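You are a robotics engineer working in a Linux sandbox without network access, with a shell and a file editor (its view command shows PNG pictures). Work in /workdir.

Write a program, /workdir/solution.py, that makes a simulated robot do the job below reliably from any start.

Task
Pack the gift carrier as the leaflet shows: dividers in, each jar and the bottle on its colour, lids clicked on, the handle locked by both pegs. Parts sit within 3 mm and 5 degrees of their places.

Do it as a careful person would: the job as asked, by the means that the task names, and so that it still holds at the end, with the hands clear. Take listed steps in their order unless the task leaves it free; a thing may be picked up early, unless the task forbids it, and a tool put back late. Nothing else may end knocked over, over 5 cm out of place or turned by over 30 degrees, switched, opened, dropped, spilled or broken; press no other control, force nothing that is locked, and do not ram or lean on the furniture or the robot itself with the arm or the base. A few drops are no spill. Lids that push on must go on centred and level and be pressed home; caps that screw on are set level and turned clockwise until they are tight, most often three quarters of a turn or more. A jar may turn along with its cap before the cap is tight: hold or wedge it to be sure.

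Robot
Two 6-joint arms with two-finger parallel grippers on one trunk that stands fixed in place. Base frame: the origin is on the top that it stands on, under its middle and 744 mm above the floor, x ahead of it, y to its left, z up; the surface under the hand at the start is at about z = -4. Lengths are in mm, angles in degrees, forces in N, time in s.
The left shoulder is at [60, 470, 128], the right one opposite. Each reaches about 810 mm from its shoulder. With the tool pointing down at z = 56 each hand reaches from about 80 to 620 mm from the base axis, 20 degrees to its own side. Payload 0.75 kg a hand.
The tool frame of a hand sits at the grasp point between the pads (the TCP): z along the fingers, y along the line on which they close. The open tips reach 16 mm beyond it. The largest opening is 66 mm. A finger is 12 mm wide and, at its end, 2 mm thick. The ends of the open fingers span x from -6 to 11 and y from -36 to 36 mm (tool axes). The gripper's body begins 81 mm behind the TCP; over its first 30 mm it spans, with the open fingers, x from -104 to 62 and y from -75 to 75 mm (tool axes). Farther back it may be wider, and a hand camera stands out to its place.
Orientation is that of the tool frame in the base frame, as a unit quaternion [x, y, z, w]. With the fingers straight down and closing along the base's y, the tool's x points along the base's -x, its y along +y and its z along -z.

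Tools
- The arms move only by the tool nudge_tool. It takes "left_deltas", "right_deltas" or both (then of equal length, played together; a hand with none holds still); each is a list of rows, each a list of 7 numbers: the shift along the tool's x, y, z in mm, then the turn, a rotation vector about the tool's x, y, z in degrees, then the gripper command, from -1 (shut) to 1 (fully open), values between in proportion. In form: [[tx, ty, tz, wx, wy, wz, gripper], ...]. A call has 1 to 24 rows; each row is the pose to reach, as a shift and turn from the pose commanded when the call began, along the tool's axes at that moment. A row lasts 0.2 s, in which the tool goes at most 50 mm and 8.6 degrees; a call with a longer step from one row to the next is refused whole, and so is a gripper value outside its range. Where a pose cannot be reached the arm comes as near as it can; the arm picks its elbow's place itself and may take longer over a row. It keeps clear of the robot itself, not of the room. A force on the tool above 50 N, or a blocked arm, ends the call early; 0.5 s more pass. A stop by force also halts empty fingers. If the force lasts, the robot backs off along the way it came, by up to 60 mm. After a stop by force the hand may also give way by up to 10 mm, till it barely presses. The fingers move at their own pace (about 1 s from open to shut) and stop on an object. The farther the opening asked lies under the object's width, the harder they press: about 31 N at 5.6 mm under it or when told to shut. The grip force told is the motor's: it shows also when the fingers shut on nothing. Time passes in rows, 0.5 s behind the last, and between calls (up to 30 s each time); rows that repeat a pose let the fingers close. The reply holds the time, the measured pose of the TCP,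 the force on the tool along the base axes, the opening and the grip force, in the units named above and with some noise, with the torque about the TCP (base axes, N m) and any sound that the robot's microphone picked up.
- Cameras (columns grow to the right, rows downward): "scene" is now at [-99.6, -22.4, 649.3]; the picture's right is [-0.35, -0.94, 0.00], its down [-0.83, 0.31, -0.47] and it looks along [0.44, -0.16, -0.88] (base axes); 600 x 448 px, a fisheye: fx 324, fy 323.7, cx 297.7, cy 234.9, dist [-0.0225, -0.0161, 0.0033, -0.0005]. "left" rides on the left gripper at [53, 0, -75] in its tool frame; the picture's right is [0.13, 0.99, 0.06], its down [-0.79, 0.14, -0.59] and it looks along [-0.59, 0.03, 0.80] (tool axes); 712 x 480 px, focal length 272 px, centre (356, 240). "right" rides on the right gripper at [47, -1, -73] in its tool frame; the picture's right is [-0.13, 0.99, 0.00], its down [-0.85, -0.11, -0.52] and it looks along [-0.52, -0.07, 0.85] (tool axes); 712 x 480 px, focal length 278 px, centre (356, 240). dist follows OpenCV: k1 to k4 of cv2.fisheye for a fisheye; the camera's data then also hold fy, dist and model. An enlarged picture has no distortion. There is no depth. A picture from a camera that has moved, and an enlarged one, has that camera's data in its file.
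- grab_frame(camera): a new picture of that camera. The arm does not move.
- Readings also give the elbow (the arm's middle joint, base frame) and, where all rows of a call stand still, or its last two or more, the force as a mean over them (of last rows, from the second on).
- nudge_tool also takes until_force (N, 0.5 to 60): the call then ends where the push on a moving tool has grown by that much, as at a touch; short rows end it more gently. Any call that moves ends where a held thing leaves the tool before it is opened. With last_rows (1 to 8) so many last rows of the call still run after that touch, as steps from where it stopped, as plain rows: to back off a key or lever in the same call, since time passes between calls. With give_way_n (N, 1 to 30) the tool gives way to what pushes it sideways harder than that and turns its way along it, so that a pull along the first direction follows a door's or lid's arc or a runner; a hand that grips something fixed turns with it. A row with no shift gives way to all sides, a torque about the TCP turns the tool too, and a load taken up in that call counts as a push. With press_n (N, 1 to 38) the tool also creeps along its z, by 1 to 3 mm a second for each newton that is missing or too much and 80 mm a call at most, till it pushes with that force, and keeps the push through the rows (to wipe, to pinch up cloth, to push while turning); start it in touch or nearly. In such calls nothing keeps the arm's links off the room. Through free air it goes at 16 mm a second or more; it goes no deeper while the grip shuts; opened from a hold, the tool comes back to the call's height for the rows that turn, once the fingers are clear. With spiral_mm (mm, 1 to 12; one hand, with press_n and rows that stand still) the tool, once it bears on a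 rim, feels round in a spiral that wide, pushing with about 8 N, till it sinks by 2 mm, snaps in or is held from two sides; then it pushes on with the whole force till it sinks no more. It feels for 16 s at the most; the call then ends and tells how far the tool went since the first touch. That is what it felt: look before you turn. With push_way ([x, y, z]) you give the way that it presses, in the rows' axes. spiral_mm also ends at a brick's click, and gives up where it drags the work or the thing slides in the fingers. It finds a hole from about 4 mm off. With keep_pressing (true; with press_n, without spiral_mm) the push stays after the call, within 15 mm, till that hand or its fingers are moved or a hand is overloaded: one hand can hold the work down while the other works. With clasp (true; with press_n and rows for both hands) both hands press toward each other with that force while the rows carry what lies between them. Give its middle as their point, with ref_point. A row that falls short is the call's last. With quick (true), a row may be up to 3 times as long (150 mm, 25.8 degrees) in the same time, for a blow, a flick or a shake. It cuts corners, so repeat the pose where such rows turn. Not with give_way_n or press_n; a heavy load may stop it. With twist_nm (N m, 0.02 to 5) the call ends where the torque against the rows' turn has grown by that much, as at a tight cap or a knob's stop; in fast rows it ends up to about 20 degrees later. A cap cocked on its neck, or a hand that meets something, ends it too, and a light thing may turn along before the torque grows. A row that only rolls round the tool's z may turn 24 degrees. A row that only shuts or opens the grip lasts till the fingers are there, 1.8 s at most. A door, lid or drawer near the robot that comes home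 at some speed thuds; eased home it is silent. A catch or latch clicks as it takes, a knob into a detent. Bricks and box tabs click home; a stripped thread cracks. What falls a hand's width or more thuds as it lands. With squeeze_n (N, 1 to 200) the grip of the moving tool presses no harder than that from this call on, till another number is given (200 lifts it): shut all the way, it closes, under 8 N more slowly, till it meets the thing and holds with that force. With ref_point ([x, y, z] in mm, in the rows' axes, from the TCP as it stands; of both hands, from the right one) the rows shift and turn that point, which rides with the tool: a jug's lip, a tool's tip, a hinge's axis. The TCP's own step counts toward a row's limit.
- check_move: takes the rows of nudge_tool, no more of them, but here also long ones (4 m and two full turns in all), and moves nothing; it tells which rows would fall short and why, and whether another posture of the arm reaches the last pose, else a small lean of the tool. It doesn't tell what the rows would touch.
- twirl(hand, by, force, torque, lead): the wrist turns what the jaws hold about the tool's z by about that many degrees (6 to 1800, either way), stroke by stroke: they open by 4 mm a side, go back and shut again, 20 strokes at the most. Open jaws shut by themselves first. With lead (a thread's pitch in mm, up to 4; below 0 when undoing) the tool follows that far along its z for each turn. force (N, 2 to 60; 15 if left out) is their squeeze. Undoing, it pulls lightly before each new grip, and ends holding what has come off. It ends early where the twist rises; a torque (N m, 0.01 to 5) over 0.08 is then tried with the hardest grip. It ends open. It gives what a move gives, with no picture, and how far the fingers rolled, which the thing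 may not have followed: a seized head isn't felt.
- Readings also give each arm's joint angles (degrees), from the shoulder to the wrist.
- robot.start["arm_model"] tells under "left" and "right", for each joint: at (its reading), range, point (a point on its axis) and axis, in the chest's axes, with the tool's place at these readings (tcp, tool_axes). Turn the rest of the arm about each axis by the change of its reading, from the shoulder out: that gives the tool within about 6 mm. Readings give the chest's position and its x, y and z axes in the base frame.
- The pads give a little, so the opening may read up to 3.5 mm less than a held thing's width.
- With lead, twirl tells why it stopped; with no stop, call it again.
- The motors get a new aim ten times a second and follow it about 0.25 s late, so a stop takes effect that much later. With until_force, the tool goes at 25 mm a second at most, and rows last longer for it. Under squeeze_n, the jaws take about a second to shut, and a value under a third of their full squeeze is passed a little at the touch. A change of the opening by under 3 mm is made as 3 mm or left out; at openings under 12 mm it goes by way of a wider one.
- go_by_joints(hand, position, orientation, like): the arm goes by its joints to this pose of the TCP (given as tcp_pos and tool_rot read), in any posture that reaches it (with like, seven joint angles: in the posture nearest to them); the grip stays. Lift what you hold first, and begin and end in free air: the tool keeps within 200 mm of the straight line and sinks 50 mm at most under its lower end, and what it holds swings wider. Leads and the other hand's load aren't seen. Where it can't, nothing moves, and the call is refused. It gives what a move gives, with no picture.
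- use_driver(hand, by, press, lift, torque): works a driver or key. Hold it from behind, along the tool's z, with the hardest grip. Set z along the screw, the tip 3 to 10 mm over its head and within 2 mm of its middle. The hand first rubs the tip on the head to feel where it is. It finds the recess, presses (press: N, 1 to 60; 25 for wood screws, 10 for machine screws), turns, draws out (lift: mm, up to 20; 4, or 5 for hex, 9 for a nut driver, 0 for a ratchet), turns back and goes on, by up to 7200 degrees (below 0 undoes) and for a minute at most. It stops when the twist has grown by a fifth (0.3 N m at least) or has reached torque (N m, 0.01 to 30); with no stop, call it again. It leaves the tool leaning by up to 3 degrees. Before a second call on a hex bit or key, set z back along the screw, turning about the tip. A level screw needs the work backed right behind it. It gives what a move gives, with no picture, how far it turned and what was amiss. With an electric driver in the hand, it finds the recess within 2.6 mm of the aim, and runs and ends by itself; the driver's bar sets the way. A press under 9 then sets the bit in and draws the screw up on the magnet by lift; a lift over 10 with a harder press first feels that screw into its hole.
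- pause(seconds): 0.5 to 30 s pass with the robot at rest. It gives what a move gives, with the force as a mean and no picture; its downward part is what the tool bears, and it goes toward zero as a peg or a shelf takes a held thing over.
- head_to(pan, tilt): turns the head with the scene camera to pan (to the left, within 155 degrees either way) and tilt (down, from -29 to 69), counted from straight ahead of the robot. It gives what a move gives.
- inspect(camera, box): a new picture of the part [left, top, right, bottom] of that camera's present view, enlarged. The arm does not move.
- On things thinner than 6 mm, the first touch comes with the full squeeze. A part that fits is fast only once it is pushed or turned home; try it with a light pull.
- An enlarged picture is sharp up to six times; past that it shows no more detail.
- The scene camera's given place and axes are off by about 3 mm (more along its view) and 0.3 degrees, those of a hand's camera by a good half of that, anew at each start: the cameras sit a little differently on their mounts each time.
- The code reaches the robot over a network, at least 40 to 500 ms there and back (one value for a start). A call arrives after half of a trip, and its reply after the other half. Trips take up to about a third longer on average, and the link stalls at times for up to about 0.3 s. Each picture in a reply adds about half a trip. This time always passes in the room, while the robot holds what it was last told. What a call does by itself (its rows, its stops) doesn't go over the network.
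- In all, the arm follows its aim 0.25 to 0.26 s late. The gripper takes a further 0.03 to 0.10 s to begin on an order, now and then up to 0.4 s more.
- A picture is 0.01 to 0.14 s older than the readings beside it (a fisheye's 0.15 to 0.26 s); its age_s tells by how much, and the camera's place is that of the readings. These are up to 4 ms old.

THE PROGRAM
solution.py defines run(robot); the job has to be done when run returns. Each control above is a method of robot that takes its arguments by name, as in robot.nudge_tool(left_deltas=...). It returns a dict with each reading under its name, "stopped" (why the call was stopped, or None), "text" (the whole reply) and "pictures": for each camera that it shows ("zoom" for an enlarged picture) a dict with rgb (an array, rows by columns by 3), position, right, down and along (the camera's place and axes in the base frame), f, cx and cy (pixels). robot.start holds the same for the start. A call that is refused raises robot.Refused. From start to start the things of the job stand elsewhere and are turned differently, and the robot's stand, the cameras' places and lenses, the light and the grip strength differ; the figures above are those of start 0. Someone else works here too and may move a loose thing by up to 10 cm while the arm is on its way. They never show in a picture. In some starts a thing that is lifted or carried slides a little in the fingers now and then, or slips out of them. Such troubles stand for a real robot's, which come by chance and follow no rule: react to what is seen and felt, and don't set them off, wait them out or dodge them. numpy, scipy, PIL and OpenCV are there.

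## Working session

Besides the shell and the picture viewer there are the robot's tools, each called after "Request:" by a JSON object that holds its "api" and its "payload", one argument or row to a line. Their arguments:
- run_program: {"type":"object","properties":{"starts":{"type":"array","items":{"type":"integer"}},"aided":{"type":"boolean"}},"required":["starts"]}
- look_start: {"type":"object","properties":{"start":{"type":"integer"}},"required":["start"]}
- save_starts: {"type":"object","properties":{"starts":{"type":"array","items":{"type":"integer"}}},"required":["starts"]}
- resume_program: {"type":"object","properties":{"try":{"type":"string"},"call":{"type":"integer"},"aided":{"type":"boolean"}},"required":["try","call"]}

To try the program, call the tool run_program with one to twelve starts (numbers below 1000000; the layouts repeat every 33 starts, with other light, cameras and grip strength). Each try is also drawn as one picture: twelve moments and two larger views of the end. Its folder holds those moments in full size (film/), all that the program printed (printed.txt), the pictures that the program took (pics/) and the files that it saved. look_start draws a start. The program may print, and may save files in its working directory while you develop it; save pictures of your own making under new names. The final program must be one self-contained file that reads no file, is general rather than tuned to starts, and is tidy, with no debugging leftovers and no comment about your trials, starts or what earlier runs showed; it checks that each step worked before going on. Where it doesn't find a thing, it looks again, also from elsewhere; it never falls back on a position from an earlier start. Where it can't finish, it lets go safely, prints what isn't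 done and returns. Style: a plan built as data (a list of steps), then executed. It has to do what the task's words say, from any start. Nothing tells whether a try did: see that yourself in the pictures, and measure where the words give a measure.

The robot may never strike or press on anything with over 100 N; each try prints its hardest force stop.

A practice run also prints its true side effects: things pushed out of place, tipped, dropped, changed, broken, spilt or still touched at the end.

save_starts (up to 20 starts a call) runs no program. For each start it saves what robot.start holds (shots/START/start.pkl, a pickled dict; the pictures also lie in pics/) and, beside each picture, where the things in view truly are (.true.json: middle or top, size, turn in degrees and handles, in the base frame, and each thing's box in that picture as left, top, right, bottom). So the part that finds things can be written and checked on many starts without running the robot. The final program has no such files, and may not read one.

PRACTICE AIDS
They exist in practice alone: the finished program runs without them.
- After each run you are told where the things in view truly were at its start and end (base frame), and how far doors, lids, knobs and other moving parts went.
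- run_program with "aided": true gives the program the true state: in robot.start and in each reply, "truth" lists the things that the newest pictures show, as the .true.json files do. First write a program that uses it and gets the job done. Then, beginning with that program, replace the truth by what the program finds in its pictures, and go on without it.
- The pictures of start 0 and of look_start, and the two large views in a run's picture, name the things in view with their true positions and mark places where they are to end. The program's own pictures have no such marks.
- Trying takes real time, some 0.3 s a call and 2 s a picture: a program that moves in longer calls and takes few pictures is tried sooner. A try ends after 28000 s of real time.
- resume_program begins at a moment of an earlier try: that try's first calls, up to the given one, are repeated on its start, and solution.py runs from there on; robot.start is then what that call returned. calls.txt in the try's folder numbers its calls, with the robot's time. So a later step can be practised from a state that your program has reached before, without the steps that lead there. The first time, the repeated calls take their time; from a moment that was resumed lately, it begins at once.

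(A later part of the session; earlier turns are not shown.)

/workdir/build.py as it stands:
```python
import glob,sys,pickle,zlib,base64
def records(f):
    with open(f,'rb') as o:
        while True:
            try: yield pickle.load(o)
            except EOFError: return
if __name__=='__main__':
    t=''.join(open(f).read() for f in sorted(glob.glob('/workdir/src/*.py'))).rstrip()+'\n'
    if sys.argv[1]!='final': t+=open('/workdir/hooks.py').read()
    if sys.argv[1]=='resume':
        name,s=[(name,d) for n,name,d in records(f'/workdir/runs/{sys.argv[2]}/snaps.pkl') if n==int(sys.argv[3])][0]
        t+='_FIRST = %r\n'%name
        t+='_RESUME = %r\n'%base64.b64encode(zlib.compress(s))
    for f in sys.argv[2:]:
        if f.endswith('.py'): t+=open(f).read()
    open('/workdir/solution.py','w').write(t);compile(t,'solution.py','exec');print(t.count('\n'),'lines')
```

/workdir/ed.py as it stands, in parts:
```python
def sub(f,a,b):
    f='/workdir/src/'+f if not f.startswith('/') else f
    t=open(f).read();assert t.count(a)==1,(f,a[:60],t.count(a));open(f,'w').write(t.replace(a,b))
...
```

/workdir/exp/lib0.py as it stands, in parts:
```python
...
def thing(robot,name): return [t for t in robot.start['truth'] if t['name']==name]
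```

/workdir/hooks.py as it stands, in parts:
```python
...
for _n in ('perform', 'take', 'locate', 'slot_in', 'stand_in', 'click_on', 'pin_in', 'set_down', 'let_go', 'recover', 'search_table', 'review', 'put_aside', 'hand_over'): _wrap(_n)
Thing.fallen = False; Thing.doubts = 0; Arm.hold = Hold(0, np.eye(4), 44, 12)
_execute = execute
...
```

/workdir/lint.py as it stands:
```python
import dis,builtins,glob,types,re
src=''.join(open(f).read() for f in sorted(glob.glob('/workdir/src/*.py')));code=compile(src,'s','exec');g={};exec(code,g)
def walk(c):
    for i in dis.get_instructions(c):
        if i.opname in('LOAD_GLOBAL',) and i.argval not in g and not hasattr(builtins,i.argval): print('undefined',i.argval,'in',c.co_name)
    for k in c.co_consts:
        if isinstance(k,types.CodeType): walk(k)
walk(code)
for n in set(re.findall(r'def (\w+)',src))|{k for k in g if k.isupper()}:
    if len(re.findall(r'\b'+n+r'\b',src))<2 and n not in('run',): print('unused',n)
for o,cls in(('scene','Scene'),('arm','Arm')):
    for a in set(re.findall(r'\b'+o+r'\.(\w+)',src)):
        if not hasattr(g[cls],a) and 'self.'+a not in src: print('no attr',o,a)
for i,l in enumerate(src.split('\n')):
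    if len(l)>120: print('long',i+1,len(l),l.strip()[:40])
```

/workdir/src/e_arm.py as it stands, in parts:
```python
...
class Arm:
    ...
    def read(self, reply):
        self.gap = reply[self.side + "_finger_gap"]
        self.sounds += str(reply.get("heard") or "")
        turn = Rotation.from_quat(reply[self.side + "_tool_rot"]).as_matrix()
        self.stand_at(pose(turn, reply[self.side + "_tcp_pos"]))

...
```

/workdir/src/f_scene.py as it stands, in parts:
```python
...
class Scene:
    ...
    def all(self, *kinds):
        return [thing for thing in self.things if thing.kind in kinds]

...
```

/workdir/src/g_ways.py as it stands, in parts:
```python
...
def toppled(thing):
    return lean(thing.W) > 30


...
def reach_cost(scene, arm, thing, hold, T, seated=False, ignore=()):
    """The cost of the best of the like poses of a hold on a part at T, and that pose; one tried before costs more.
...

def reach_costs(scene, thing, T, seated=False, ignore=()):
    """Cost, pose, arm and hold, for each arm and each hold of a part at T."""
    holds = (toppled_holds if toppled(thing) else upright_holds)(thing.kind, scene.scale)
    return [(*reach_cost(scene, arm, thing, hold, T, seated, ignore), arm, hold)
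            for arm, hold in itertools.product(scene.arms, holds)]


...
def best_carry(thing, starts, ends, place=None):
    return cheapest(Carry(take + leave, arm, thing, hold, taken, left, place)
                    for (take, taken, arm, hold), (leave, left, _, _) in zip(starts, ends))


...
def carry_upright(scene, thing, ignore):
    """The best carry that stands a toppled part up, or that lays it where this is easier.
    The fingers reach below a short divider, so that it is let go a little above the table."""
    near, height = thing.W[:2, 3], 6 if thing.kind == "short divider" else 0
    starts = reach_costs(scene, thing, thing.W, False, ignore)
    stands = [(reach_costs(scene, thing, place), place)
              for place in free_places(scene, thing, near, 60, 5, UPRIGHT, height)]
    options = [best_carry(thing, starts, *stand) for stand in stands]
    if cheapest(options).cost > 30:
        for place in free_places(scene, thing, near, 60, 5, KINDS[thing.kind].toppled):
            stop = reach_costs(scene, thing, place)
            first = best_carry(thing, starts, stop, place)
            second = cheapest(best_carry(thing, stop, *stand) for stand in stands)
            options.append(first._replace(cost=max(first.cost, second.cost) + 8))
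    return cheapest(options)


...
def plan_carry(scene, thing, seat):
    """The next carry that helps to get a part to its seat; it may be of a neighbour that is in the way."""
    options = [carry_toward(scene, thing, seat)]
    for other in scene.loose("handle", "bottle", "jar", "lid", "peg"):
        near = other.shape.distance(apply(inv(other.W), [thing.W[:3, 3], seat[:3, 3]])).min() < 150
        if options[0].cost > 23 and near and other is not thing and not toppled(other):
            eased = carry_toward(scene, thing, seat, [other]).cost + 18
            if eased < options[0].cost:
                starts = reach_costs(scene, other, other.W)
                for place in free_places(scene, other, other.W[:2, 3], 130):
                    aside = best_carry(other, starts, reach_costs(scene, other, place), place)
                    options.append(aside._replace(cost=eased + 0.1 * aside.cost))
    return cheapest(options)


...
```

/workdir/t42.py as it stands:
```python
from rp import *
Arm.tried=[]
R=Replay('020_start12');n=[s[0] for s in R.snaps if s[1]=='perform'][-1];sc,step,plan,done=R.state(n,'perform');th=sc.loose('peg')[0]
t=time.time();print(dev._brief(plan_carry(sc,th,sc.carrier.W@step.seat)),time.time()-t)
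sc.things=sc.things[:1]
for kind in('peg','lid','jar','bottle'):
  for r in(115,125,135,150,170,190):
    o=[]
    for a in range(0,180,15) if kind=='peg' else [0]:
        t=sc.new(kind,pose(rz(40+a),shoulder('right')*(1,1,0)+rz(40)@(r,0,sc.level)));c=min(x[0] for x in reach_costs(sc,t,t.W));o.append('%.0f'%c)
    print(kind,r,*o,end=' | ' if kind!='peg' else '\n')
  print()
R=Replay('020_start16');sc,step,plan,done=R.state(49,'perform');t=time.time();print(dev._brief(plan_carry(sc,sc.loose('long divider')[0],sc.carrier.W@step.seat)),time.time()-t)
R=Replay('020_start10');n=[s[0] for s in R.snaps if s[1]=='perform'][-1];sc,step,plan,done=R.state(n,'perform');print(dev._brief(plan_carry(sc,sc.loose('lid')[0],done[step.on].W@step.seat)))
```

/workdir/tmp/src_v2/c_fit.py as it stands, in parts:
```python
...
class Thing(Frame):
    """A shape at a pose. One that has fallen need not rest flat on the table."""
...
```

```bash
cd /workdir && python3 - <<'E'
from ed import *
sub('g_ways.py','''def reach_costs(scene, thing, T, seated=False, ignore=()):
    """Cost, pose, arm and hold, for each arm and each hold of a part at T."""
    holds = (toppled_holds if toppled(thing) else upright_holds)(thing.kind, scene.scale)
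    return [(*reach_cost(scene, arm, thing, hold, T, seated, ignore), arm, hold)
            for arm, hold in itertools.product(scene.arms, holds)]
''','''def reach_costs(scene, thing, T, seated=False, ignore=(), like=()):
    """Cost, pose, arm and hold, for each arm and each hold of a part at T.
    Holds that are impossible in all of the like lists are not looked at."""
    holds = (toppled_holds if toppled(thing) else upright_holds)(thing.kind, scene.scale)
    return [(np.inf, None, arm, hold) if like and all(np.isinf(costs[i][0]) for costs in like)
            else (*reach_cost(scene, arm, thing, hold, T, seated, ignore), arm, hold)
            for i, (arm, hold) in enumerate(itertools.product(scene.arms, holds))]
''')
sub('g_ways.py','''            stop = reach_costs(scene, thing, place)
            first = best_carry(thing, starts, stop, place)
            options.append(first._replace(cost=max(first.cost, best_carry''','''            stop = reach_costs(scene, thing, place, like=(starts, ends))
            first = best_carry(thing, starts, stop, place)
            options.append(first._replace(cost=max(first.cost, best_carry''')
sub('g_ways.py','reach_costs(scene, other, place), place)','reach_costs(scene, other, place, like=[starts]), place)')
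sub('/workdir/hooks.py','Thing.fallen = False;','Arm.tried = []; Thing.fallen = False;')
E
python3 lint.py; python3 t42.py | head -1; python3 build.py dev; cat > chk.py <<'E'
# summary of runs: setbacks, final measures, true errors if aided
import sys,re,numpy as np
from build import records
for run in sys.argv[1:]:
    L=open(f'runs/{run}/log.txt').read().split('\n')
    M=[(int(m[1]),m[2],float(m[3]),float(m[4])) for l in L if (m:=re.match(r' *(\d+).*MEASURED ([a-z ]+) (\S+) (\S+) \[',l))]
    if not M: print(run,'nothing');continue
    last=M[-1][0];R={n:r for n,name,k,r in records(f'runs/{run}/replies.pkl')}
    T={}
    for n in range(last-2,last+1):
        for t in R[n].get('truth') or []: T[tuple(t['centre'])]=t
    s=''
    c=[t for t in T.values() if t['name']=='gift carrier']
    if c:
        c=c[0];k=c['size'][0]/238;ins=[t for t in T.values() if np.hypot(*(np.array(t['centre'])-c['centre'])[:2])<135*k]
        P=[t['centre'][:2] for t in ins if 'peg' in t['name']];a=np.radians(c['yaw']);o=np.array(c['centre'][:2])
        if len(P)==2: d=np.subtract(*P);a=np.arctan2(d[1],d[0]);o=(o+np.mean(P,0))/2
        Rm=np.array([[np.cos(a),np.sin(a)],[-np.sin(a),np.cos(a)]])
        e=[min(np.hypot(*(Rm@(t['centre'][:2]-o)-np.array([x,y])*k)) for x in(-60,0,60) for y in(-30,30)) for t in ins if t['name'].endswith(('jar','bottle'))]
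        s='| true jars '+' '.join('%.1f'%x for x in e)+' tilts '+' '.join(t['name'].split()[-1][0]+str(t['tilt']) for t in ins if t['tilt'])
    print(run,'div',' '.join('%.1f'%m[2] for m in M if 'div' in m[1]),'end',' '.join(m[1][0]+'%.1f'%m[2]+('/%.0f'%m[3] if m[3]>1 else '') for m in M if m[0]==last),s,'snaps',sum('snap' in l for l in L),'watches',sum('>watch' in l for l in L))
E
python3 chk.py 020_start{2,7,8,11,14,15,17,18}
```

```text
right peg@[144, -326, -2] cost 19.1 tilt 33 [150.0, -90.0] q[66, 6, 136, -3, 70, -6] 2.182431936264038
2205 lines
020_start2 div 0.8 0.8 1.7 end j0.4 j1.2 j1.6 j0.8 j0.7 b0.0 h0.8/2 p0.9/5 p0.5/4 | true jars 2.1 1.1 0.3 0.9 0.4 0.5 tilts p4 p4 snaps 5 watches 37
020_start7 div 0.5 1.0 0.6 end j0.5 j0.0 b0.9 j0.2 j1.4 j0.7 h0.3/2 p0.5/2 p0.4/5 | true jars 1.6 1.1 1.0 1.7 0.2 0.6 tilts p4 p4 snaps 5 watches 52
020_start8 div 0.6 1.1 1.3 end j1.2 j0.6 j1.2 j0.5 j1.6 b0.3 h0.9/2 p0.6/2 p0.4/4 | true jars 1.6 1.2 1.2 1.6 0.3 0.8 tilts p4 p4 snaps 5 watches 38
020_start11 div 0.4 0.6 0.2 end j1.4 j1.8 j0.5 j1.4 b1.3 j1.0 h1.0/2 p1.0/5 p0.7/3 | true jars 1.4 1.5 1.2 2.4 2.3 1.0 tilts p4 p4 snaps 5 watches 39
020_start14 div 0.8 0.6 0.5 end j1.6 j1.8 j1.8 j1.5 j1.5 b0.4 h0.5/2 p0.5/6 p0.7/7 | true jars 1.4 1.5 1.4 1.5 1.9 0.1 tilts p4 p4 snaps 5 watches 37
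020_start15 div 0.2 3.1 1.0 2.5 end j1.1 j0.6 j0.4 j1.1 b0.4 j0.8 h0.9/2 p0.6/5 p0.7/3 | true jars 0.3 1.0 1.2 1.4 0.8 0.6 tilts p4 p4 snaps 5 watches 40
020_start17 div 0.7 1.3 1.4 end j1.0 j1.7 b1.1 j0.5 j0.3 j0.3 h0.4/2 p0.7/3 p0.4/1 | true jars 0.8 1.2 0.6 0.4 0.5 1.0 tilts p4 p4 snaps 5 watches 43
020_start18 div 0.4 1.6 2.5 end j0.4 j0.7 j0.9 b0.3 j0.5 j0.5 h0.8/2 p0.6/6 p0.9/3 | true jars 0.4 1.6 0.9 0.5 0.5 0.5 tilts p4 p4 snaps 5 watches 53
```

Request:
{"api": "run_program", "payload": {
  "starts": [18,13],
  "aided": true
}}

```text
start 18: the program ran to its end; ended at 976 s after 730 calls; force stops 0; side effects: none; picture: runs/021_start18/film.png
truly, at the start (base frame, mm): gift carrier middle [263.0, -65.0, 20.0], turned -97.0 degrees; long divider middle [322.0, 154.0, 19.0], turned 104.0 degrees; short divider middle [283.0, 144.0, 19.0], turned 104.0 degrees; short divider middle [244.0, 135.0, 19.0], turned 104.0 degrees; star anise jar middle [291.0, -220.0, 29.0], turned -77.0 degrees; cinnamon jar middle [281.0, -306.0, 29.0], turned -126.0 degrees; clove jar middle [418.0, -252.0, 29.0], turned 97.0 degrees; cardamom jar middle [391.0, -439.0, 29.0], turned -32.0 degrees; coriander jar middle [375.0, -349.0, 29.0], turned -69.0 degrees; fish sauce bottle middle [329.0, -458.0, 45.0], turned 116.0 degrees; carrying handle middle [439.0, 105.0, 61.0], turned -106.0 degrees; locking peg middle [283.0, 279.0, 6.0], turned 77.0 degrees; locking peg middle [108.0, -120.0, 6.0], turned -79.0 degrees; jar lid middle [394.0, 318.0, 6.0], turned 118.0 degrees; jar lid middle [98.0, -238.0, 6.0], turned 169.0 degrees; jar lid middle [183.0, -399.0, 6.0], turned -58.0 degrees
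truly, at the end (base frame, mm): gift carrier middle [263.0, -66.0, 20.0], turned -97.0 degrees; long divider middle [263.0, -66.0, 25.0], turned 83.0 degrees; short divider middle [266.0, -36.0, 25.0], turned 173.0 degrees; short divider middle [259.0, -96.0, 25.0], turned -7.0 degrees; star anise jar middle [240.0, -2.0, 39.0], turned -122.0 degrees; cinnamon jar middle [233.0, -62.0, 39.0], turned -95.0 degrees; clove jar middle [224.0, -122.0, 39.0], turned 143.0 degrees; cardamom jar middle [302.0, -10.0, 39.0], turned 5.0 degrees; coriander jar middle [284.0, -130.0, 39.0], turned -47.0 degrees; fish sauce bottle middle [293.0, -69.0, 55.0], turned 146.0 degrees; carrying handle middle [263.0, -65.0, 70.0], turned -97.0 degrees; locking peg middle [278.0, 53.0, 26.0], turned 83.0 degrees; locking peg middle [248.0, -184.0, 26.0], turned -97.0 degrees; jar lid middle [233.0, -62.0, 67.0], turned 90.0 degrees; jar lid middle [240.0, -2.0, 67.0], turned -154.0 degrees; jar lid middle [302.0, -10.0, 67.0], turned 55.0 degrees
short divider 2: short divider 2 is 2.1 mm and 0.2 degrees off its place
short divider 2: short divider 2 is 2.6 mm and 1.3 degrees off its place
jar 1: the jar is not where it was seen
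The carrier is packed and its handle is locked.
calls 730 cpu 76

start 13: the program ran to its end; ended at 975 s after 667 calls; force stops 0; side effects: none; picture: runs/021_start13/film.png
truly, at the start (base frame, mm): gift carrier middle [264.0, 17.0, 19.0], turned 96.0 degrees; long divider middle [342.0, 277.0, 18.0], turned 75.0 degrees; short divider middle [304.0, 287.0, 18.0], turned 75.0 degrees; short divider middle [265.0, 297.0, 18.0], turned 75.0 degrees; star anise jar middle [378.0, -193.0, 27.0], turned -102.0 degrees; cinnamon jar middle [275.0, -354.0, 27.0], turned -42.0 degrees; cardamom jar middle [291.0, -155.0, 27.0], turned 140.0 degrees; clove jar middle [484.0, -167.0, 27.0], turned 39.0 degrees; coriander jar middle [461.0, -262.0, 27.0], turned -146.0 degrees; fish sauce bottle middle [355.0, -408.0, 43.0], turned -146.0 degrees; carrying handle middle [384.0, 208.0, 59.0], turned -101.0 degrees; locking peg middle [284.0, 416.0, 5.0], turned 148.0 degrees; locking peg middle [163.0, 389.0, 5.0], turned -3.0 degrees; jar lid middle [94.0, -36.0, 4.0], turned 42.0 degrees; jar lid middle [209.0, -211.0, 4.0], turned -64.0 degrees; jar lid middle [199.0, -287.0, 4.0], turned -37.0 degrees
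truly, at the end (base frame, mm): gift carrier middle [264.0, 16.0, 19.0], turned 97.0 degrees; long divider middle [263.0, 16.0, 24.0], turned 97.0 degrees; short divider middle [260.0, 46.0, 24.0], turned 7.0 degrees; short divider middle [267.0, -13.0, 24.0], turned -173.0 degrees; star anise jar middle [301.0, -39.0, 37.0], turned -88.0 degrees; cinnamon jar middle [293.0, 21.0, 37.0], turned -50.0 degrees; cardamom jar middle [286.0, 79.0, 37.0], turned 147.0 degrees; clove jar middle [241.0, -46.0, 37.0], turned 62.0 degrees; coriander jar middle [226.0, 71.0, 37.0], turned -124.0 degrees; fish sauce bottle middle [234.0, 13.0, 53.0], turned -102.0 degrees; carrying handle middle [264.0, 16.0, 67.0], turned -83.0 degrees; locking peg middle [278.0, -100.0, 24.0], turned -83.0 degrees; locking peg middle [249.0, 133.0, 24.0], turned 97.0 degrees; jar lid middle [293.0, 21.0, 65.0], turned 49.0 degrees; jar lid middle [241.0, -46.0, 65.0], turned -72.0 degrees; jar lid middle [226.0, 71.0, 65.0], turned -131.0 degrees
The carrier is packed and its handle is locked.
calls 667 cpu 80
```

```bash
cd /workdir && ls && wc -l src/*.py solution.py && ls runs | tail -20 && python3 chk.py runs/021_start18 runs/021_start13
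```

```text
build.py
chk.py
dev.py
devcal.py
ed.py
exp
hooks.py
kin.py
lg.py
lint.py
mont.py
off.py
pics
plot.py
refine.py
rp.py
runs
shots
solution.py
src
start0
stats.py
t1.py
t10.py
t11.py
t12.py
t13.py
t14.py
t15.py
t16.py
t17.py
t18.py
t19.py
t2.py
t20.py
t21.py
t22.py
t23.py
t24.py
t25.py
t26.py
t27.py
t28.py
t29.py
t3.py
t30.py
t31.py
t32.py
t33.py
t34.py
t35.py
t36.py
t37.py
t38.py
t39.py
t4.py
t40.py
t41.py
t42.py
t5.py
t6.py
t7.py
t8.py
t9.py
tmp
tr.py
util.py
   102 src/a_geom.py
   301 src/b_shapes.py
   216 src/c_fit.py
    87 src/c_sweep.py
   104 src/d_kin.py
   164 src/e_arm.py
   302 src/f_scene.py
   235 src/g_ways.py
   374 src/h_hands.py
   198 src/i_job.py
  2205 solution.py
  4288 total
014_start7
015_start4
016_start5
017_start5
018_start5
019_start6
020_start10
020_start11
020_start12
020_start13
020_start14
020_start15
020_start16
020_start17
020_start18
020_start2
020_start7
020_start8
021_start13
021_start18Traceback (most recent call last):
  File "/workdir/chk.py", line 5, in <module>
    L=open(f'runs/{run}/log.txt').read().split('\n')
      ~~~~^^^^^^^^^^^^^^^^^^^^^^^
FileNotFoundError: [Errno 2] No such file or directory: 'runs/runs/021_start18/log.txt'
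```

```bash
cd /workdir && cat src/i_job.py
```

```text
# ---------------------------------------------------------------- the job

# A step puts a part of some kind (and hue), by a skill, at a seat that is given in the frame of the
# carrier or of the part of an earlier step. A step without a part checks all earlier ones.
Step = namedtuple("Step", "name kind skill seat on hue", defaults=(None,) * 5)
TRIES = 8


def survey(robot, arms):
    """Find the carrier, learn the arms' errors from it, and then find all the parts."""
    scene = Scene(robot, arms)
    views = scene.overview()
    scene.find_carrier(views)
    scene.find_lacking(views, toppled=False)
    study_arms(scene, views)
    views, studied = scene.overview(), scene.carrier.T
    scene.follow_carrier(views)
    if norm(between(studied, scene.carrier.T)) > 2:
        raise Setback("the carrier was moved while it was looked at")
    scene.things = [thing for thing in scene.things if thing.kind not in KINDS]
    scene.find_lacking(views, toppled=False)
    scene.find_rack(views)
    return scene, views


def make_plan(scene, views):
    """The steps of the leaflet, with the colours that the carrier's cells show."""
    def seat(x, y, z, yaw=0):
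        return pose(rz(yaw), np.multiply((x, y, z), scene.scale))

    hues = {cell: scene.tint(views, scene.carrier, (band(10, [FLOOR + 0.4]) + (*cell, 0)) * scene.scale)[0]
            for cell in CELLS}
    blue = min(CELLS, key=lambda cell: abs(wrap(hues[cell] - KINDS["bottle"].hue)))
    cells = sorted((cell for cell in CELLS if cell != blue), key=lambda cell: cell[1] == blue[1])
    return [
        Step("long divider", "long divider", slot_in, seat(0, 0, FLOOR)),
        Step("short divider 1", "short divider", slot_in, seat(-30, 0, FLOOR, 90)),
        Step("short divider 2", "short divider", slot_in, seat(30, 0, FLOOR, 90)),
        *(Step(f"jar {i}", "jar", stand_in, seat(*cell, FLOOR), hue=hues[cell]) for i, cell in enumerate(cells, 1)),
        Step("bottle", "bottle", stand_in, seat(*blue, FLOOR)),
        *(Step(f"lid {i}", "lid", click_on, seat(0, 0, 51.5), on=f"jar {i}") for i in range(1, 6)),
        Step("check of the cells"),
        Step("handle", "handle", slot_in, seat(0, 0, 8)),
        Step("peg 1", "peg", pin_in, seat(1.7 - SOCKET_END, 0, PEG_HOLE - 8)),
        Step("peg 2", "peg", pin_in, seat(SOCKET_END - 1.7, 0, PEG_HOLE - 8, 180)),
        Step("last check"),
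    ]


def search_table(scene):
    """Look, with the hands' cameras, for what the scene camera does not show."""
    for arm in scene.arms:
        for T in lookouts(scene, arm):
            if scene.lacking():
                travel(scene, arm, T)
                scene.find_lacking([arm.view()])


def choose(scene, step, plan, done):
    """The loose parts that would do for a step."""
    things = scene.loose(step.kind)
    if step.hue is not None and things:
        steps = [other for other in plan if other.kind == step.kind and other.name not in done]
        unlike = abs(wrap(np.subtract.outer([other.hue for other in steps], [thing.hue for thing in things])))
        things = [things[j] for i, j in zip(*linear_sum_assignment(unlike ** 2)) if steps[i] is step]
    if not things:
        raise Setback(f"no {step.kind} for it is to be seen")
    return things


def verify(scene, things, done, arm=None):
    """Measure seated parts; the step of one that is off its place is to be done again.
    While the handle is not in the way, they are held to less than is allowed."""
    views = look_at_carrier(scene)
    for name, thing in list(done.items()):
        if thing in things and thing.parent is scene.carrier:
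            miss, turn = measure(scene, views, thing, arm)
            limit = MISS_ALLOWED if "handle" in done else min(WELL_PLACED + 0.3 * thing.doubts, MISS_ALLOWED)
            if miss > limit or turn > TURN_ALLOWED + TURN_DOUBT:
                thing.doubts += 1
                thing.attach(None)
                del done[name]
                raise Setback(f"{name} is {miss:.1f} mm and {turn:.1f} degrees off its place")


def perform(scene, step, plan, done):
    """Fetch the part of a step, seat it, and measure how it sits."""
    seat = Frame(step.seat, done[step.on] if step.on else scene.carrier)
    for _ in range(5):
        carry = cheapest(plan_carry(scene, thing, seat.W) for thing in choose(scene, step, plan, done))
        if not np.isfinite(carry.cost):
            raise Setback(f"no hand can take the {step.kind} to its place")
        arm, thing = carry.arm, carry.thing
        take(scene, carry)
        if carry.place is None:
            break
        set_down(scene, arm, carry.place)
    else:
        raise Setback(f"the {step.kind} gets no nearer to its place")
    thing.seat = seat
    step.skill(scene, arm, seat)
    done[step.name] = thing
    verify(scene, thing.chain(), done, arm)


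def review(scene, step, plan, done):
    """With the hands out of the way, measure all packed parts that are still in sight."""
    for arm in scene.arms:
        park(scene, arm)
    verify(scene, scene.all("jar", "bottle", "handle", "peg"), done)
    done[step.name] = None


def back_out(scene, arm):
    """Free a hand, with what it holds, from what it is close to."""
    with contextlib.suppress(Setback):
        check_hold(scene, arm)
    if not arm.held and arm.opening < arm.gap - 3:
        arm.fingers(arm.gap + ROOM_TO_LEAVE)
    out = way_out(scene, arm.held) if arm.held else EZ
    poses = [shift(*out * way) @ arm.tool.T for way in range(0, 55, 5)]
    free = scene.clearance(poses, arm.points(), [arm.tool], 5).argmax()
    if free:
        arm.glide(poses[free], 3, free=False)


def put_aside(scene, arm):
    """Put the held thing at a free place, upright if the hold allows it."""
    thing, near = arm.held, (200, 200 * SIDES[arm.side])
    hold = arm.hold._replace(T=inv(thing.W) @ arm.tool.T)
    for attitude, height in itertools.product((UPRIGHT, KINDS[thing.kind].toppled), (0, 3, 7)):
        options = [(*reach_cost(scene, arm, thing, hold, place), place)
                   for place in free_places(scene, thing, near, 45, 6, attitude, height)]
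        cost, grip, place = min(options, key=lambda option: option[0], default=(np.inf, None, None))
        if np.isfinite(cost):
            thing.T = thing.T @ hold.T @ inv(grip)
            return set_down(scene, arm, place)
    raise Setback(f"there is no room to set the {thing.kind} down")


def recover(scene):
    """After a setback: free the hands, and find out anew where everything is."""
    for arm in scene.arms:
        back_out(scene, arm)
        park(scene, arm)
        arm.go_home_by_joints()
        with contextlib.suppress(Setback):
            check_hold(scene, arm)
    views = scene.overview()
    scene.follow_carrier(views)
    scene.update(views)
    for arm in scene.arms:
        if arm.held:
            put_aside(scene, arm)
    search_table(scene)


def execute(scene, plan, done):
    """Always work on the first step that is not done, till none is left or one has failed too often."""
    failures, upset = {step.name: 0 for step in plan}, bool(scene.lacking())
    while len(done) < len(plan) and max(failures.values()) < TRIES:
        step = next(step for step in plan if step.name not in done)
        try:
            if upset:
                recover(scene)
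            (perform if step.kind else review)(scene, step, plan, done)
            upset = False
        except Setback as setback:
            print(f"{step.name}: {setback}")
            failures[step.name] += 1
            upset = True
    for arm in sorted(scene.arms, key=lambda arm: arm.held is None):
        try:
            back_out(scene, arm)
            if arm.held:
                put_aside(scene, arm)
            park(scene, arm)
        except Setback as setback:
            print(f"The {arm.side} hand is not parked: {setback}")


def run(robot):
    arms = [Arm(robot, side) for side in SIDES]
    for _ in range(3):
        try:
            for arm in arms:
                arm.go_home_by_joints()
            scene, views = survey(robot, arms)
            break
        except Setback as setback:
            print(f"survey: {setback}")
    else:
        print("Not done: the whole job, since the kit was not made out.")
        return
    plan, done = make_plan(scene, views), {}
    execute(scene, plan, done)
    left = [step.name for step in plan if step.name not in done]
    print("Not done: " + ", ".join(left) if left else "The carrier is packed and its handle is locked.")
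```

```bash
cd /workdir && cat src/h_hands.py
```

```text
# ---------------------------------------------------------------- taking, carrying and seating

TOOL_DOUBT = spread(0.7, 0.7, 0.5, 0.15, 0.15, 0.2)
WELL_PLACED, MISS_ALLOWED, TURN_ALLOWED, TURN_DOUBT = 1.9, 3.0, 5.0, 3.5


class Unseen(Setback):
    """The fingers hold a thing, but the cameras do not tell how."""


def travel(scene, arm, T):
    """Take a hand to a pose, with the other one out of the way."""
    for other in scene.arms:
        if other is not arm:
            park(scene, other)
    arm.drop_fix()
    arm.move(route(scene, arm, T))


def park(scene, arm):
    arm.drop_fix()
    if not arm.parked():
        arm.move(route(scene, arm, arm.home))


def study_arms(scene, views):
    """Look at the carrier from many postures, and so learn where the hands truly are."""
    shots = []
    for arm in scene.arms:
        for T in viewpoints(scene, arm, 7):
            travel(scene, arm, T)
            shots.append((arm, arm.view(), arm.q))
    for arm in scene.arms:
        park(scene, arm)
    for priors in ([spread(9, 9, 9, 3, 3, 3), spread(3, 3, 3, 1, 1, 1)], [spread(3, 3, 3, 1, 1, 1)]):
        looks = []
        for arm, view, q in shots:
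            view.frame = camera = Frame(arm.footing @ forward(arm.side, q + arm.offsets) @ arm.camera.T)
            for prior in priors:
                covariances, shares = fit([view], [scene.carrier], {camera: prior}, scene.things)
            if shares[scene.carrier][0] > SURE:
                looks.append((arm, q, inv(scene.carrier.W) @ camera.W, covariances[camera]))
        scene.calibrate(looks, views)
    if min(sum(look[0] is arm for look in looks) for arm in scene.arms) < 3:
        raise Setback("the hands' cameras do not show the carrier well enough")


def top_of(scene, thing):
    return max(apply(part.W, part.shape.corners())[:, 2].max() for part in scene.group(thing))


def empty_hand(arm):
    arm.held, arm.pads.T = None, shift(*PAD)


def check_hold(scene, arm):
    """Raise a setback if the fingers have shut on nothing."""
    thing = arm.held
    if thing and arm.gap < max(0.8 * arm.hold.width - 4, 2):
        scene.forget(thing)
        empty_hand(arm)
        raise Setback(f"the {thing.kind} has left the fingers")


def locate(scene, arm, thing):
    """Find, with the hand's camera, just where the hand is against a thing that rests. Gives the view."""
    views, before = [arm.view()], thing.T
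    if thing.fallen:
        views.append(scene.zoom_on([thing], 30))
    for coarse, reach in ((True, 4.0), (False, 1.5)):
        priors = {thing: scene.resting(thing, reach, 1.0), arm.tool: spread(0.3, 0.3, 1.0, 0.3, 0.3, 0.1)}
        share, count = fit(views, scene.group(thing), priors, scene.things, coarse)[1][thing]
    if share < SURE or count < 20:
        thing.T = before
        arm.drop_fix()
        raise Setback(f"the {thing.kind} is not where it was seen")
    arm.keep_fix()
    return views[0]


def check_neighbours(scene, view, thing):
    """Raise a setback, once for each, if things that might now be in the hand's way have left their places."""
    near = [other for other in scene.loose() if other is not thing and not other.doubts
            and other.shape.distance(apply(inv(other.W), [thing.W[:3, 3]]))[0] < 150]
    gone = near and scene.gone([view, scene.zoom_on(near)], near, 0.45)
    if gone:
        for other in gone:
            other.doubts += 1
        raise Setback(f"a {gone[0].kind} nearby is not where it was seen")


def way_out(scene, thing):
    """The direction in which a part comes free: upward, unless it is a peg in its hole."""
    pinned = thing.kind == "peg" and scene.carrier.shape.distance(
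        apply(inv(scene.carrier.W) @ thing.W, thing.shape.points)).min() < -1.5
    return thing.W[:3, :3] @ PARTS["peg"].out if pinned else EZ


def take(scene, carry):
    """Grip a thing and lift it."""
    arm, thing, hold = carry.arm, carry.thing, carry.hold
    arm.tried.append(thing.W @ carry.taken)
    arm.opening = opening_at(scene, hold, thing.W)
    rise = top_of(scene, thing) + 32 - (thing.W @ carry.taken)[2, 3]
    travel(scene, arm, shift(z=rise + 10 * thing.fallen) @ thing.W @ carry.taken)
    check_neighbours(scene, locate(scene, arm, thing), thing)
    if scene.clearance([thing.W @ carry.taken], arm.points(), [thing], table=False)[0] < -1:
        raise Setback(f"the {thing.kind} needs another hold")
    arm.settle(shift(z=rise - 10) @ thing.W @ carry.taken, hold.room / 8)
    arm.settle(thing.W @ carry.taken, 0.8)
    arm.fingers(0)
    if not hold.width - 4.5 < arm.gap < hold.width + 2.5:
        raise Setback(f"the fingers did not shut on the {thing.kind}")
    thing.attach(arm.pads)
    thing.T = thing.T @ carry.taken @ inv(carry.left)
    squared = inv(arm.pads.T) @ inv(carry.left)
    thing.T = pose(squared[:3, :3], (thing.T[0, 3], squared[1, 3], thing.T[2, 3]))
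    arm.held, arm.hold, thing.fallen = thing, hold, False
    arm.glide(shift(*30 * way_out(scene, thing)) @ arm.tool.T, free=False)
    check_hold(scene, arm)


def look_at_carrier(scene, also=()):
    """A view from the scene camera, with the carrier fitted to it, and one from each hand.
    Those of parked hands are enlarged, and fitted to the carrier."""
    carrier, before = scene.carrier, scene.carrier.T
    things = [*scene.group(carrier), *also]
    views = [scene.zoom_on(things)]
    if fit(views, [carrier], {carrier: scene.resting(carrier, 3.5, 0.05)}, scene.things)[1][carrier][0] < SURE:
        carrier.T = before
        raise Setback("the carrier is not where it was seen")
    for arm in scene.arms:
        if not arm.parked():
            views.append(arm.view())
            continue
        view = scene.zoom_on(things, arm=arm)
        share, count = fit([view], [carrier], {view.frame: spread(1, 1, 1, 0.3, 0.3, 0.2)}, scene.things)[1][carrier]
        if share > SURE and count > 60:
            views.append(view)
    return views


def watch(scene, arm, seat, reach=1.0):
    """Find just how the held thing lies in the fingers and against its seat.
    The farther it seems to have slid, the clearer the pictures have to show it."""
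    thing, carrier = arm.held, scene.carrier
    check_hold(scene, arm)
    views = look_at_carrier(scene, [thing]) if seat.parent else [arm.view(), scene.zoom_on([thing])]
    load, before, fits = scene.group(thing), arm.pads.T, {}
    for stage, wider in enumerate((reach, reach, 2, 4)):
        if stage < 2 or max(fits) < 0.6:
            arm.pads.T = before
            priors = {arm.pads: spread(3 * wider, 0.7 * reach, 3 * wider, 1.5 * reach, 5 * wider, reach)}
            shares = fit(views, load, priors, scene.things, coarse=stage > 0)[1]
            fits[max(shares.values())[0] - 0.025 * stage] = arm.pads.T
    if max(fits) < 0.45:
        arm.pads.T = before
        raise Unseen(f"the {thing.kind} is not to be seen in the fingers")
    arm.pads.T = fits[max(fits)]
    if seat.parent:
        priors.update({carrier: scene.resting(carrier, 1.0, 0.05), arm.tool: TOOL_DOUBT})
        if seat.parent is not carrier:
            priors[seat.parent] = scene.resting(seat.parent, 1.0, 0.1)
    fit(views, [*load, *seat.chain()[1:]], priors, scene.things, coarse=False)
    arm.keep_fix()


def open_hand(arm, parent):
    """Let go of the held thing, which from now on rides on parent."""
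    arm.held.attach(parent)
    empty_hand(arm)
    arm.fingers(arm.hold.width + min(arm.hold.room, ROOM_TO_LEAVE))


def rise_over(scene, arm, thing):
    arm.glide(shift(z=top_of(scene, thing) + 32 - arm.tool.T[2, 3]) @ arm.tool.T, free=False)


def let_go(scene, arm, parent=None):
    thing = arm.held
    open_hand(arm, parent)
    rise_over(scene, arm, thing)


def set_down(scene, arm, place):
    """Put the held thing on the table."""
    thing = arm.held

    def tool_at(height):
        return shift(z=height) @ place @ inv(thing.W) @ arm.tool.T

    travel(scene, arm, tool_at(15))
    with contextlib.suppress(Unseen):
        watch(scene, arm, Frame(place))
    arm.glide(tool_at(-1.5), 2, free=False)
    arm.relax()
    let_go(scene, arm)
    thing.T = pose(place[:3, :3], (*thing.T[:2, 3], thing.shape.laid(place[:3, :3], scene.level)[2, 3]))
    locate(scene, arm, thing)


def tool_for(arm, seat, height, aside=(0, 0, 0)):
    """The pose of the tool that has the held part so far out of its seat."""
    return seat.W @ shift(*PARTS[arm.held.kind].out * height + aside) @ inv(arm.held.W) @ arm.tool.T


def way_left(thing, seat):
    corners = thing.shape.corners()
    return ((apply(inv(seat.W) @ thing.W, corners) - corners) @ PARTS[thing.kind].out).max()


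def pass_mouth(scene, arm, seat, mouth):
    """Try lightly, again and again, till the held part gets past a height at which it may catch."""
    thing = arm.held
    part, rng = PARTS[thing.kind], np.random.default_rng(len(arm.tried))
    for attempt in range(12):
        aside = np.cross(part.out, rng.normal(size=3)) * min(0.1 * attempt, 0.7)
        arm.settle(tool_for(arm, seat, mouth + 3, aside), part.play, 3)
        arm.glide(tool_for(arm, seat, mouth - 6, aside), 2, free=False)
        watch(scene, arm, seat, 0.5)
        if way_left(thing, seat) < mouth - 2:
            return
        arm.glide(tool_for(arm, seat, mouth + 9), 4, free=False)
        if norm(rotvec(arm.pads.T)) > 25:
            break
    raise Setback(f"the {thing.kind} does not go in")


def enter(scene, arm, seat):
    """Bring the held part to its seat and lead it in."""
    mouths = np.multiply(PARTS[arm.held.kind].mouths, scene.scale)
    travel(scene, arm, tool_for(arm, seat, mouths[0] + 12))
    watch(scene, arm, seat)
    for mouth in mouths:
        pass_mouth(scene, arm, seat, mouth)


def slide(scene, arm, seat, height, leeway, push=0):
    """Slide the held part on, in short strokes, down to some height over its seat, easing it where it binds."""
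    thing = arm.held
    out, rng = PARTS[thing.kind].out, np.random.default_rng(0)
    for attempt in range(6):
        aside = np.cross(out, rng.normal(size=3)) * min(0.5 * attempt, 1.5)
        way = way_left(thing, seat) - height
        for goal in np.linspace(height + way, height, int(abs(way) / 12) + 2)[1:]:
            arm.glide(tool_for(arm, seat, goal, aside), 3, free=False)
            if way_left(thing, seat) > goal + 6:
                break
        else:
            if push:
                arm.move([tool_for(arm, seat, height - 1, aside)] * 2, -push * seat.W[:3, :3] @ out, free=False)
            if way_left(thing, seat) < height + leeway:
                return
        arm.glide(tool_for(arm, seat, way_left(thing, seat) + 4), 3, free=False)
        watch(scene, arm, seat, 0.6)
    raise Setback(f"the {thing.kind} does not go home")


def centre(arm, seat):
    """Lift the held jar or bottle a little and stand it down again, till it is in the middle of its cell."""
    aside, floor = np.zeros(3), np.clip(between(seat.W, arm.held.W)[2] - 1, -0.5, 1.5)
    for attempt in range(8):
        miss = between(seat.W, arm.held.W)[:3] * (1, 1, 0)
        if norm(miss) < 0.7 + 0.07 * attempt:
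            break
        if attempt:
            aside -= 0.5 * miss
        arm.glide(tool_for(arm, seat, floor + 5, aside), 3)
        arm.glide(tool_for(arm, seat, floor, aside), 2, free=False)


def slot_in(scene, arm, seat):
    """Seat a divider or the handle."""
    enter(scene, arm, seat)
    slide(scene, arm, seat, 0, 3, push=4)
    arm.relax()
    let_go(scene, arm, scene.carrier)


def stand_in(scene, arm, seat):
    """Stand a jar or the bottle in its cell."""
    enter(scene, arm, seat)
    slide(scene, arm, seat, -0.5, 5)
    centre(arm, seat)
    let_go(scene, arm, scene.carrier)


def poking(arm, point, direction):
    """The present pose of the tool on the held part, shifted so that shut fingers would touch it at a point."""
    hold = inv(arm.held.W) @ arm.tool.T
    tips = apply(hold, [TIP - 5.5 * EX, TIP + 5.5 * EX])
    weights = np.exp(2 * (tips - tips.mean(0)) @ direction)
    return shift(*point - weights @ tips / weights.sum()) @ hold


def click_on(scene, arm, seat):
    """Set a lid on its jar, and press on its middle with the shut fingers, harder and harder, till it clicks."""
    lid = arm.held
    arm.sounds = ""
    enter(scene, arm, seat)
    jar = seat.parent
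    arm.settle(tool_for(arm, seat, 3.5, between(jar.W, jar.seat.W)[:3] * (1, 1, 0)), 0.8, 2)
    touching = seat.W @ poking(arm, lid.shape.bounds()[1] * EZ, -EZ)
    open_hand(arm, jar)
    lid.T = seat.T
    arm.glide(shift(z=9) @ touching, free=False)
    arm.fingers(0)
    arm.settle(shift(z=5) @ touching, 1.5)
    for force in (5, 12, 19, 26, 32, 37, 42):
        if not clicked(arm):
            arm.move([touching] * 3, -force * EZ, free=False)
    arm.relax()
    rise_over(scene, arm, lid)
    arm.fingers(40)
    if not clicked(arm):
        lid.attach(None)
        lid.fallen = True
        raise Setback("the lid does not click")


def clicked(arm):
    return "snap" in arm.sounds or "click" in arm.sounds


def pin_in(scene, arm, seat):
    """Put a peg most of the way in, let go, and nudge it home with the shut fingers."""
    peg = arm.held
    enter(scene, arm, seat)
    slide(scene, arm, seat, 4.5, 3)
    low, high = peg.shape.bounds()
    touching = poking(arm, np.array([low[0], 0, (low[2] + high[2]) / 2]), EX)
    arm.relax()
    open_hand(arm, scene.carrier)
    for beyond in (2, 4, 6):
        arm.settle(seat.W @ shift(-13) @ touching, 1.2)
        arm.fingers(0)
        arm.glide(seat.W @ shift(beyond) @ touching, 2, free=False)
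        arm.glide(seat.W @ shift(-10) @ touching, free=False)
        arm.fingers(40)
        peg.T = seat.T @ shift(-1.5)
        if measure(scene, look_at_carrier(scene), peg, arm)[0] < WELL_PLACED:
            break
    rise_over(scene, arm, peg)


def nearest_like(thing, seat):
    """Of the poses in which a part would look as in a seat, the one nearest to its own."""
    period = KINDS[thing.kind].period
    turn = heading(inv(seat.W) @ thing.W)
    return seat.T @ pose(rz(turn if period < 180 else turn - wrap(turn, period)))


def measure(scene, views, thing, arm=None):
    """How far, in mm and in degrees, a part that was let go is from its seat, which it cannot lie below."""
    carrier, seat = scene.carrier, nearest_like(thing, thing.seat)
    priors = {thing: spread(1.5, 0.7, 1.5, 2, 2, 1), carrier: scene.resting(carrier, 0.5, 0.05)}
    if thing.kind in ("jar", "bottle"):
        thing.T = pose(seat[:3, :3], (*thing.T[:2, 3], seat[2, 3]))
        priors[thing] = scene.resting(thing, 1.5, 0.2)
    elif "divider" in thing.kind:
        thing.T = seat @ twist(between(seat, thing.T) * (0, 0, 1, 0, 1, 0))
        priors[thing] = spread(0.5, 0.5, 1.5, 1, 1, 0.4)
    fit(views, scene.group(thing), {thing: priors[thing]}, scene.things)
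    if arm:
        priors[arm.tool] = TOOL_DOUBT
    shares = fit(views, [*scene.group(thing), carrier], priors, scene.things, coarse=False)[1]
    if any(share < 0.4 and count > 15 for share, count in shares.values()):
        return np.inf, np.inf
    middle = shift(*thing.shape.bounds().mean(0))
    miss = between(seat @ middle, thing.T @ middle)
    miss[2] = max(miss[2], 0)
    return norm(miss[:3]), norm(miss[3:])
```

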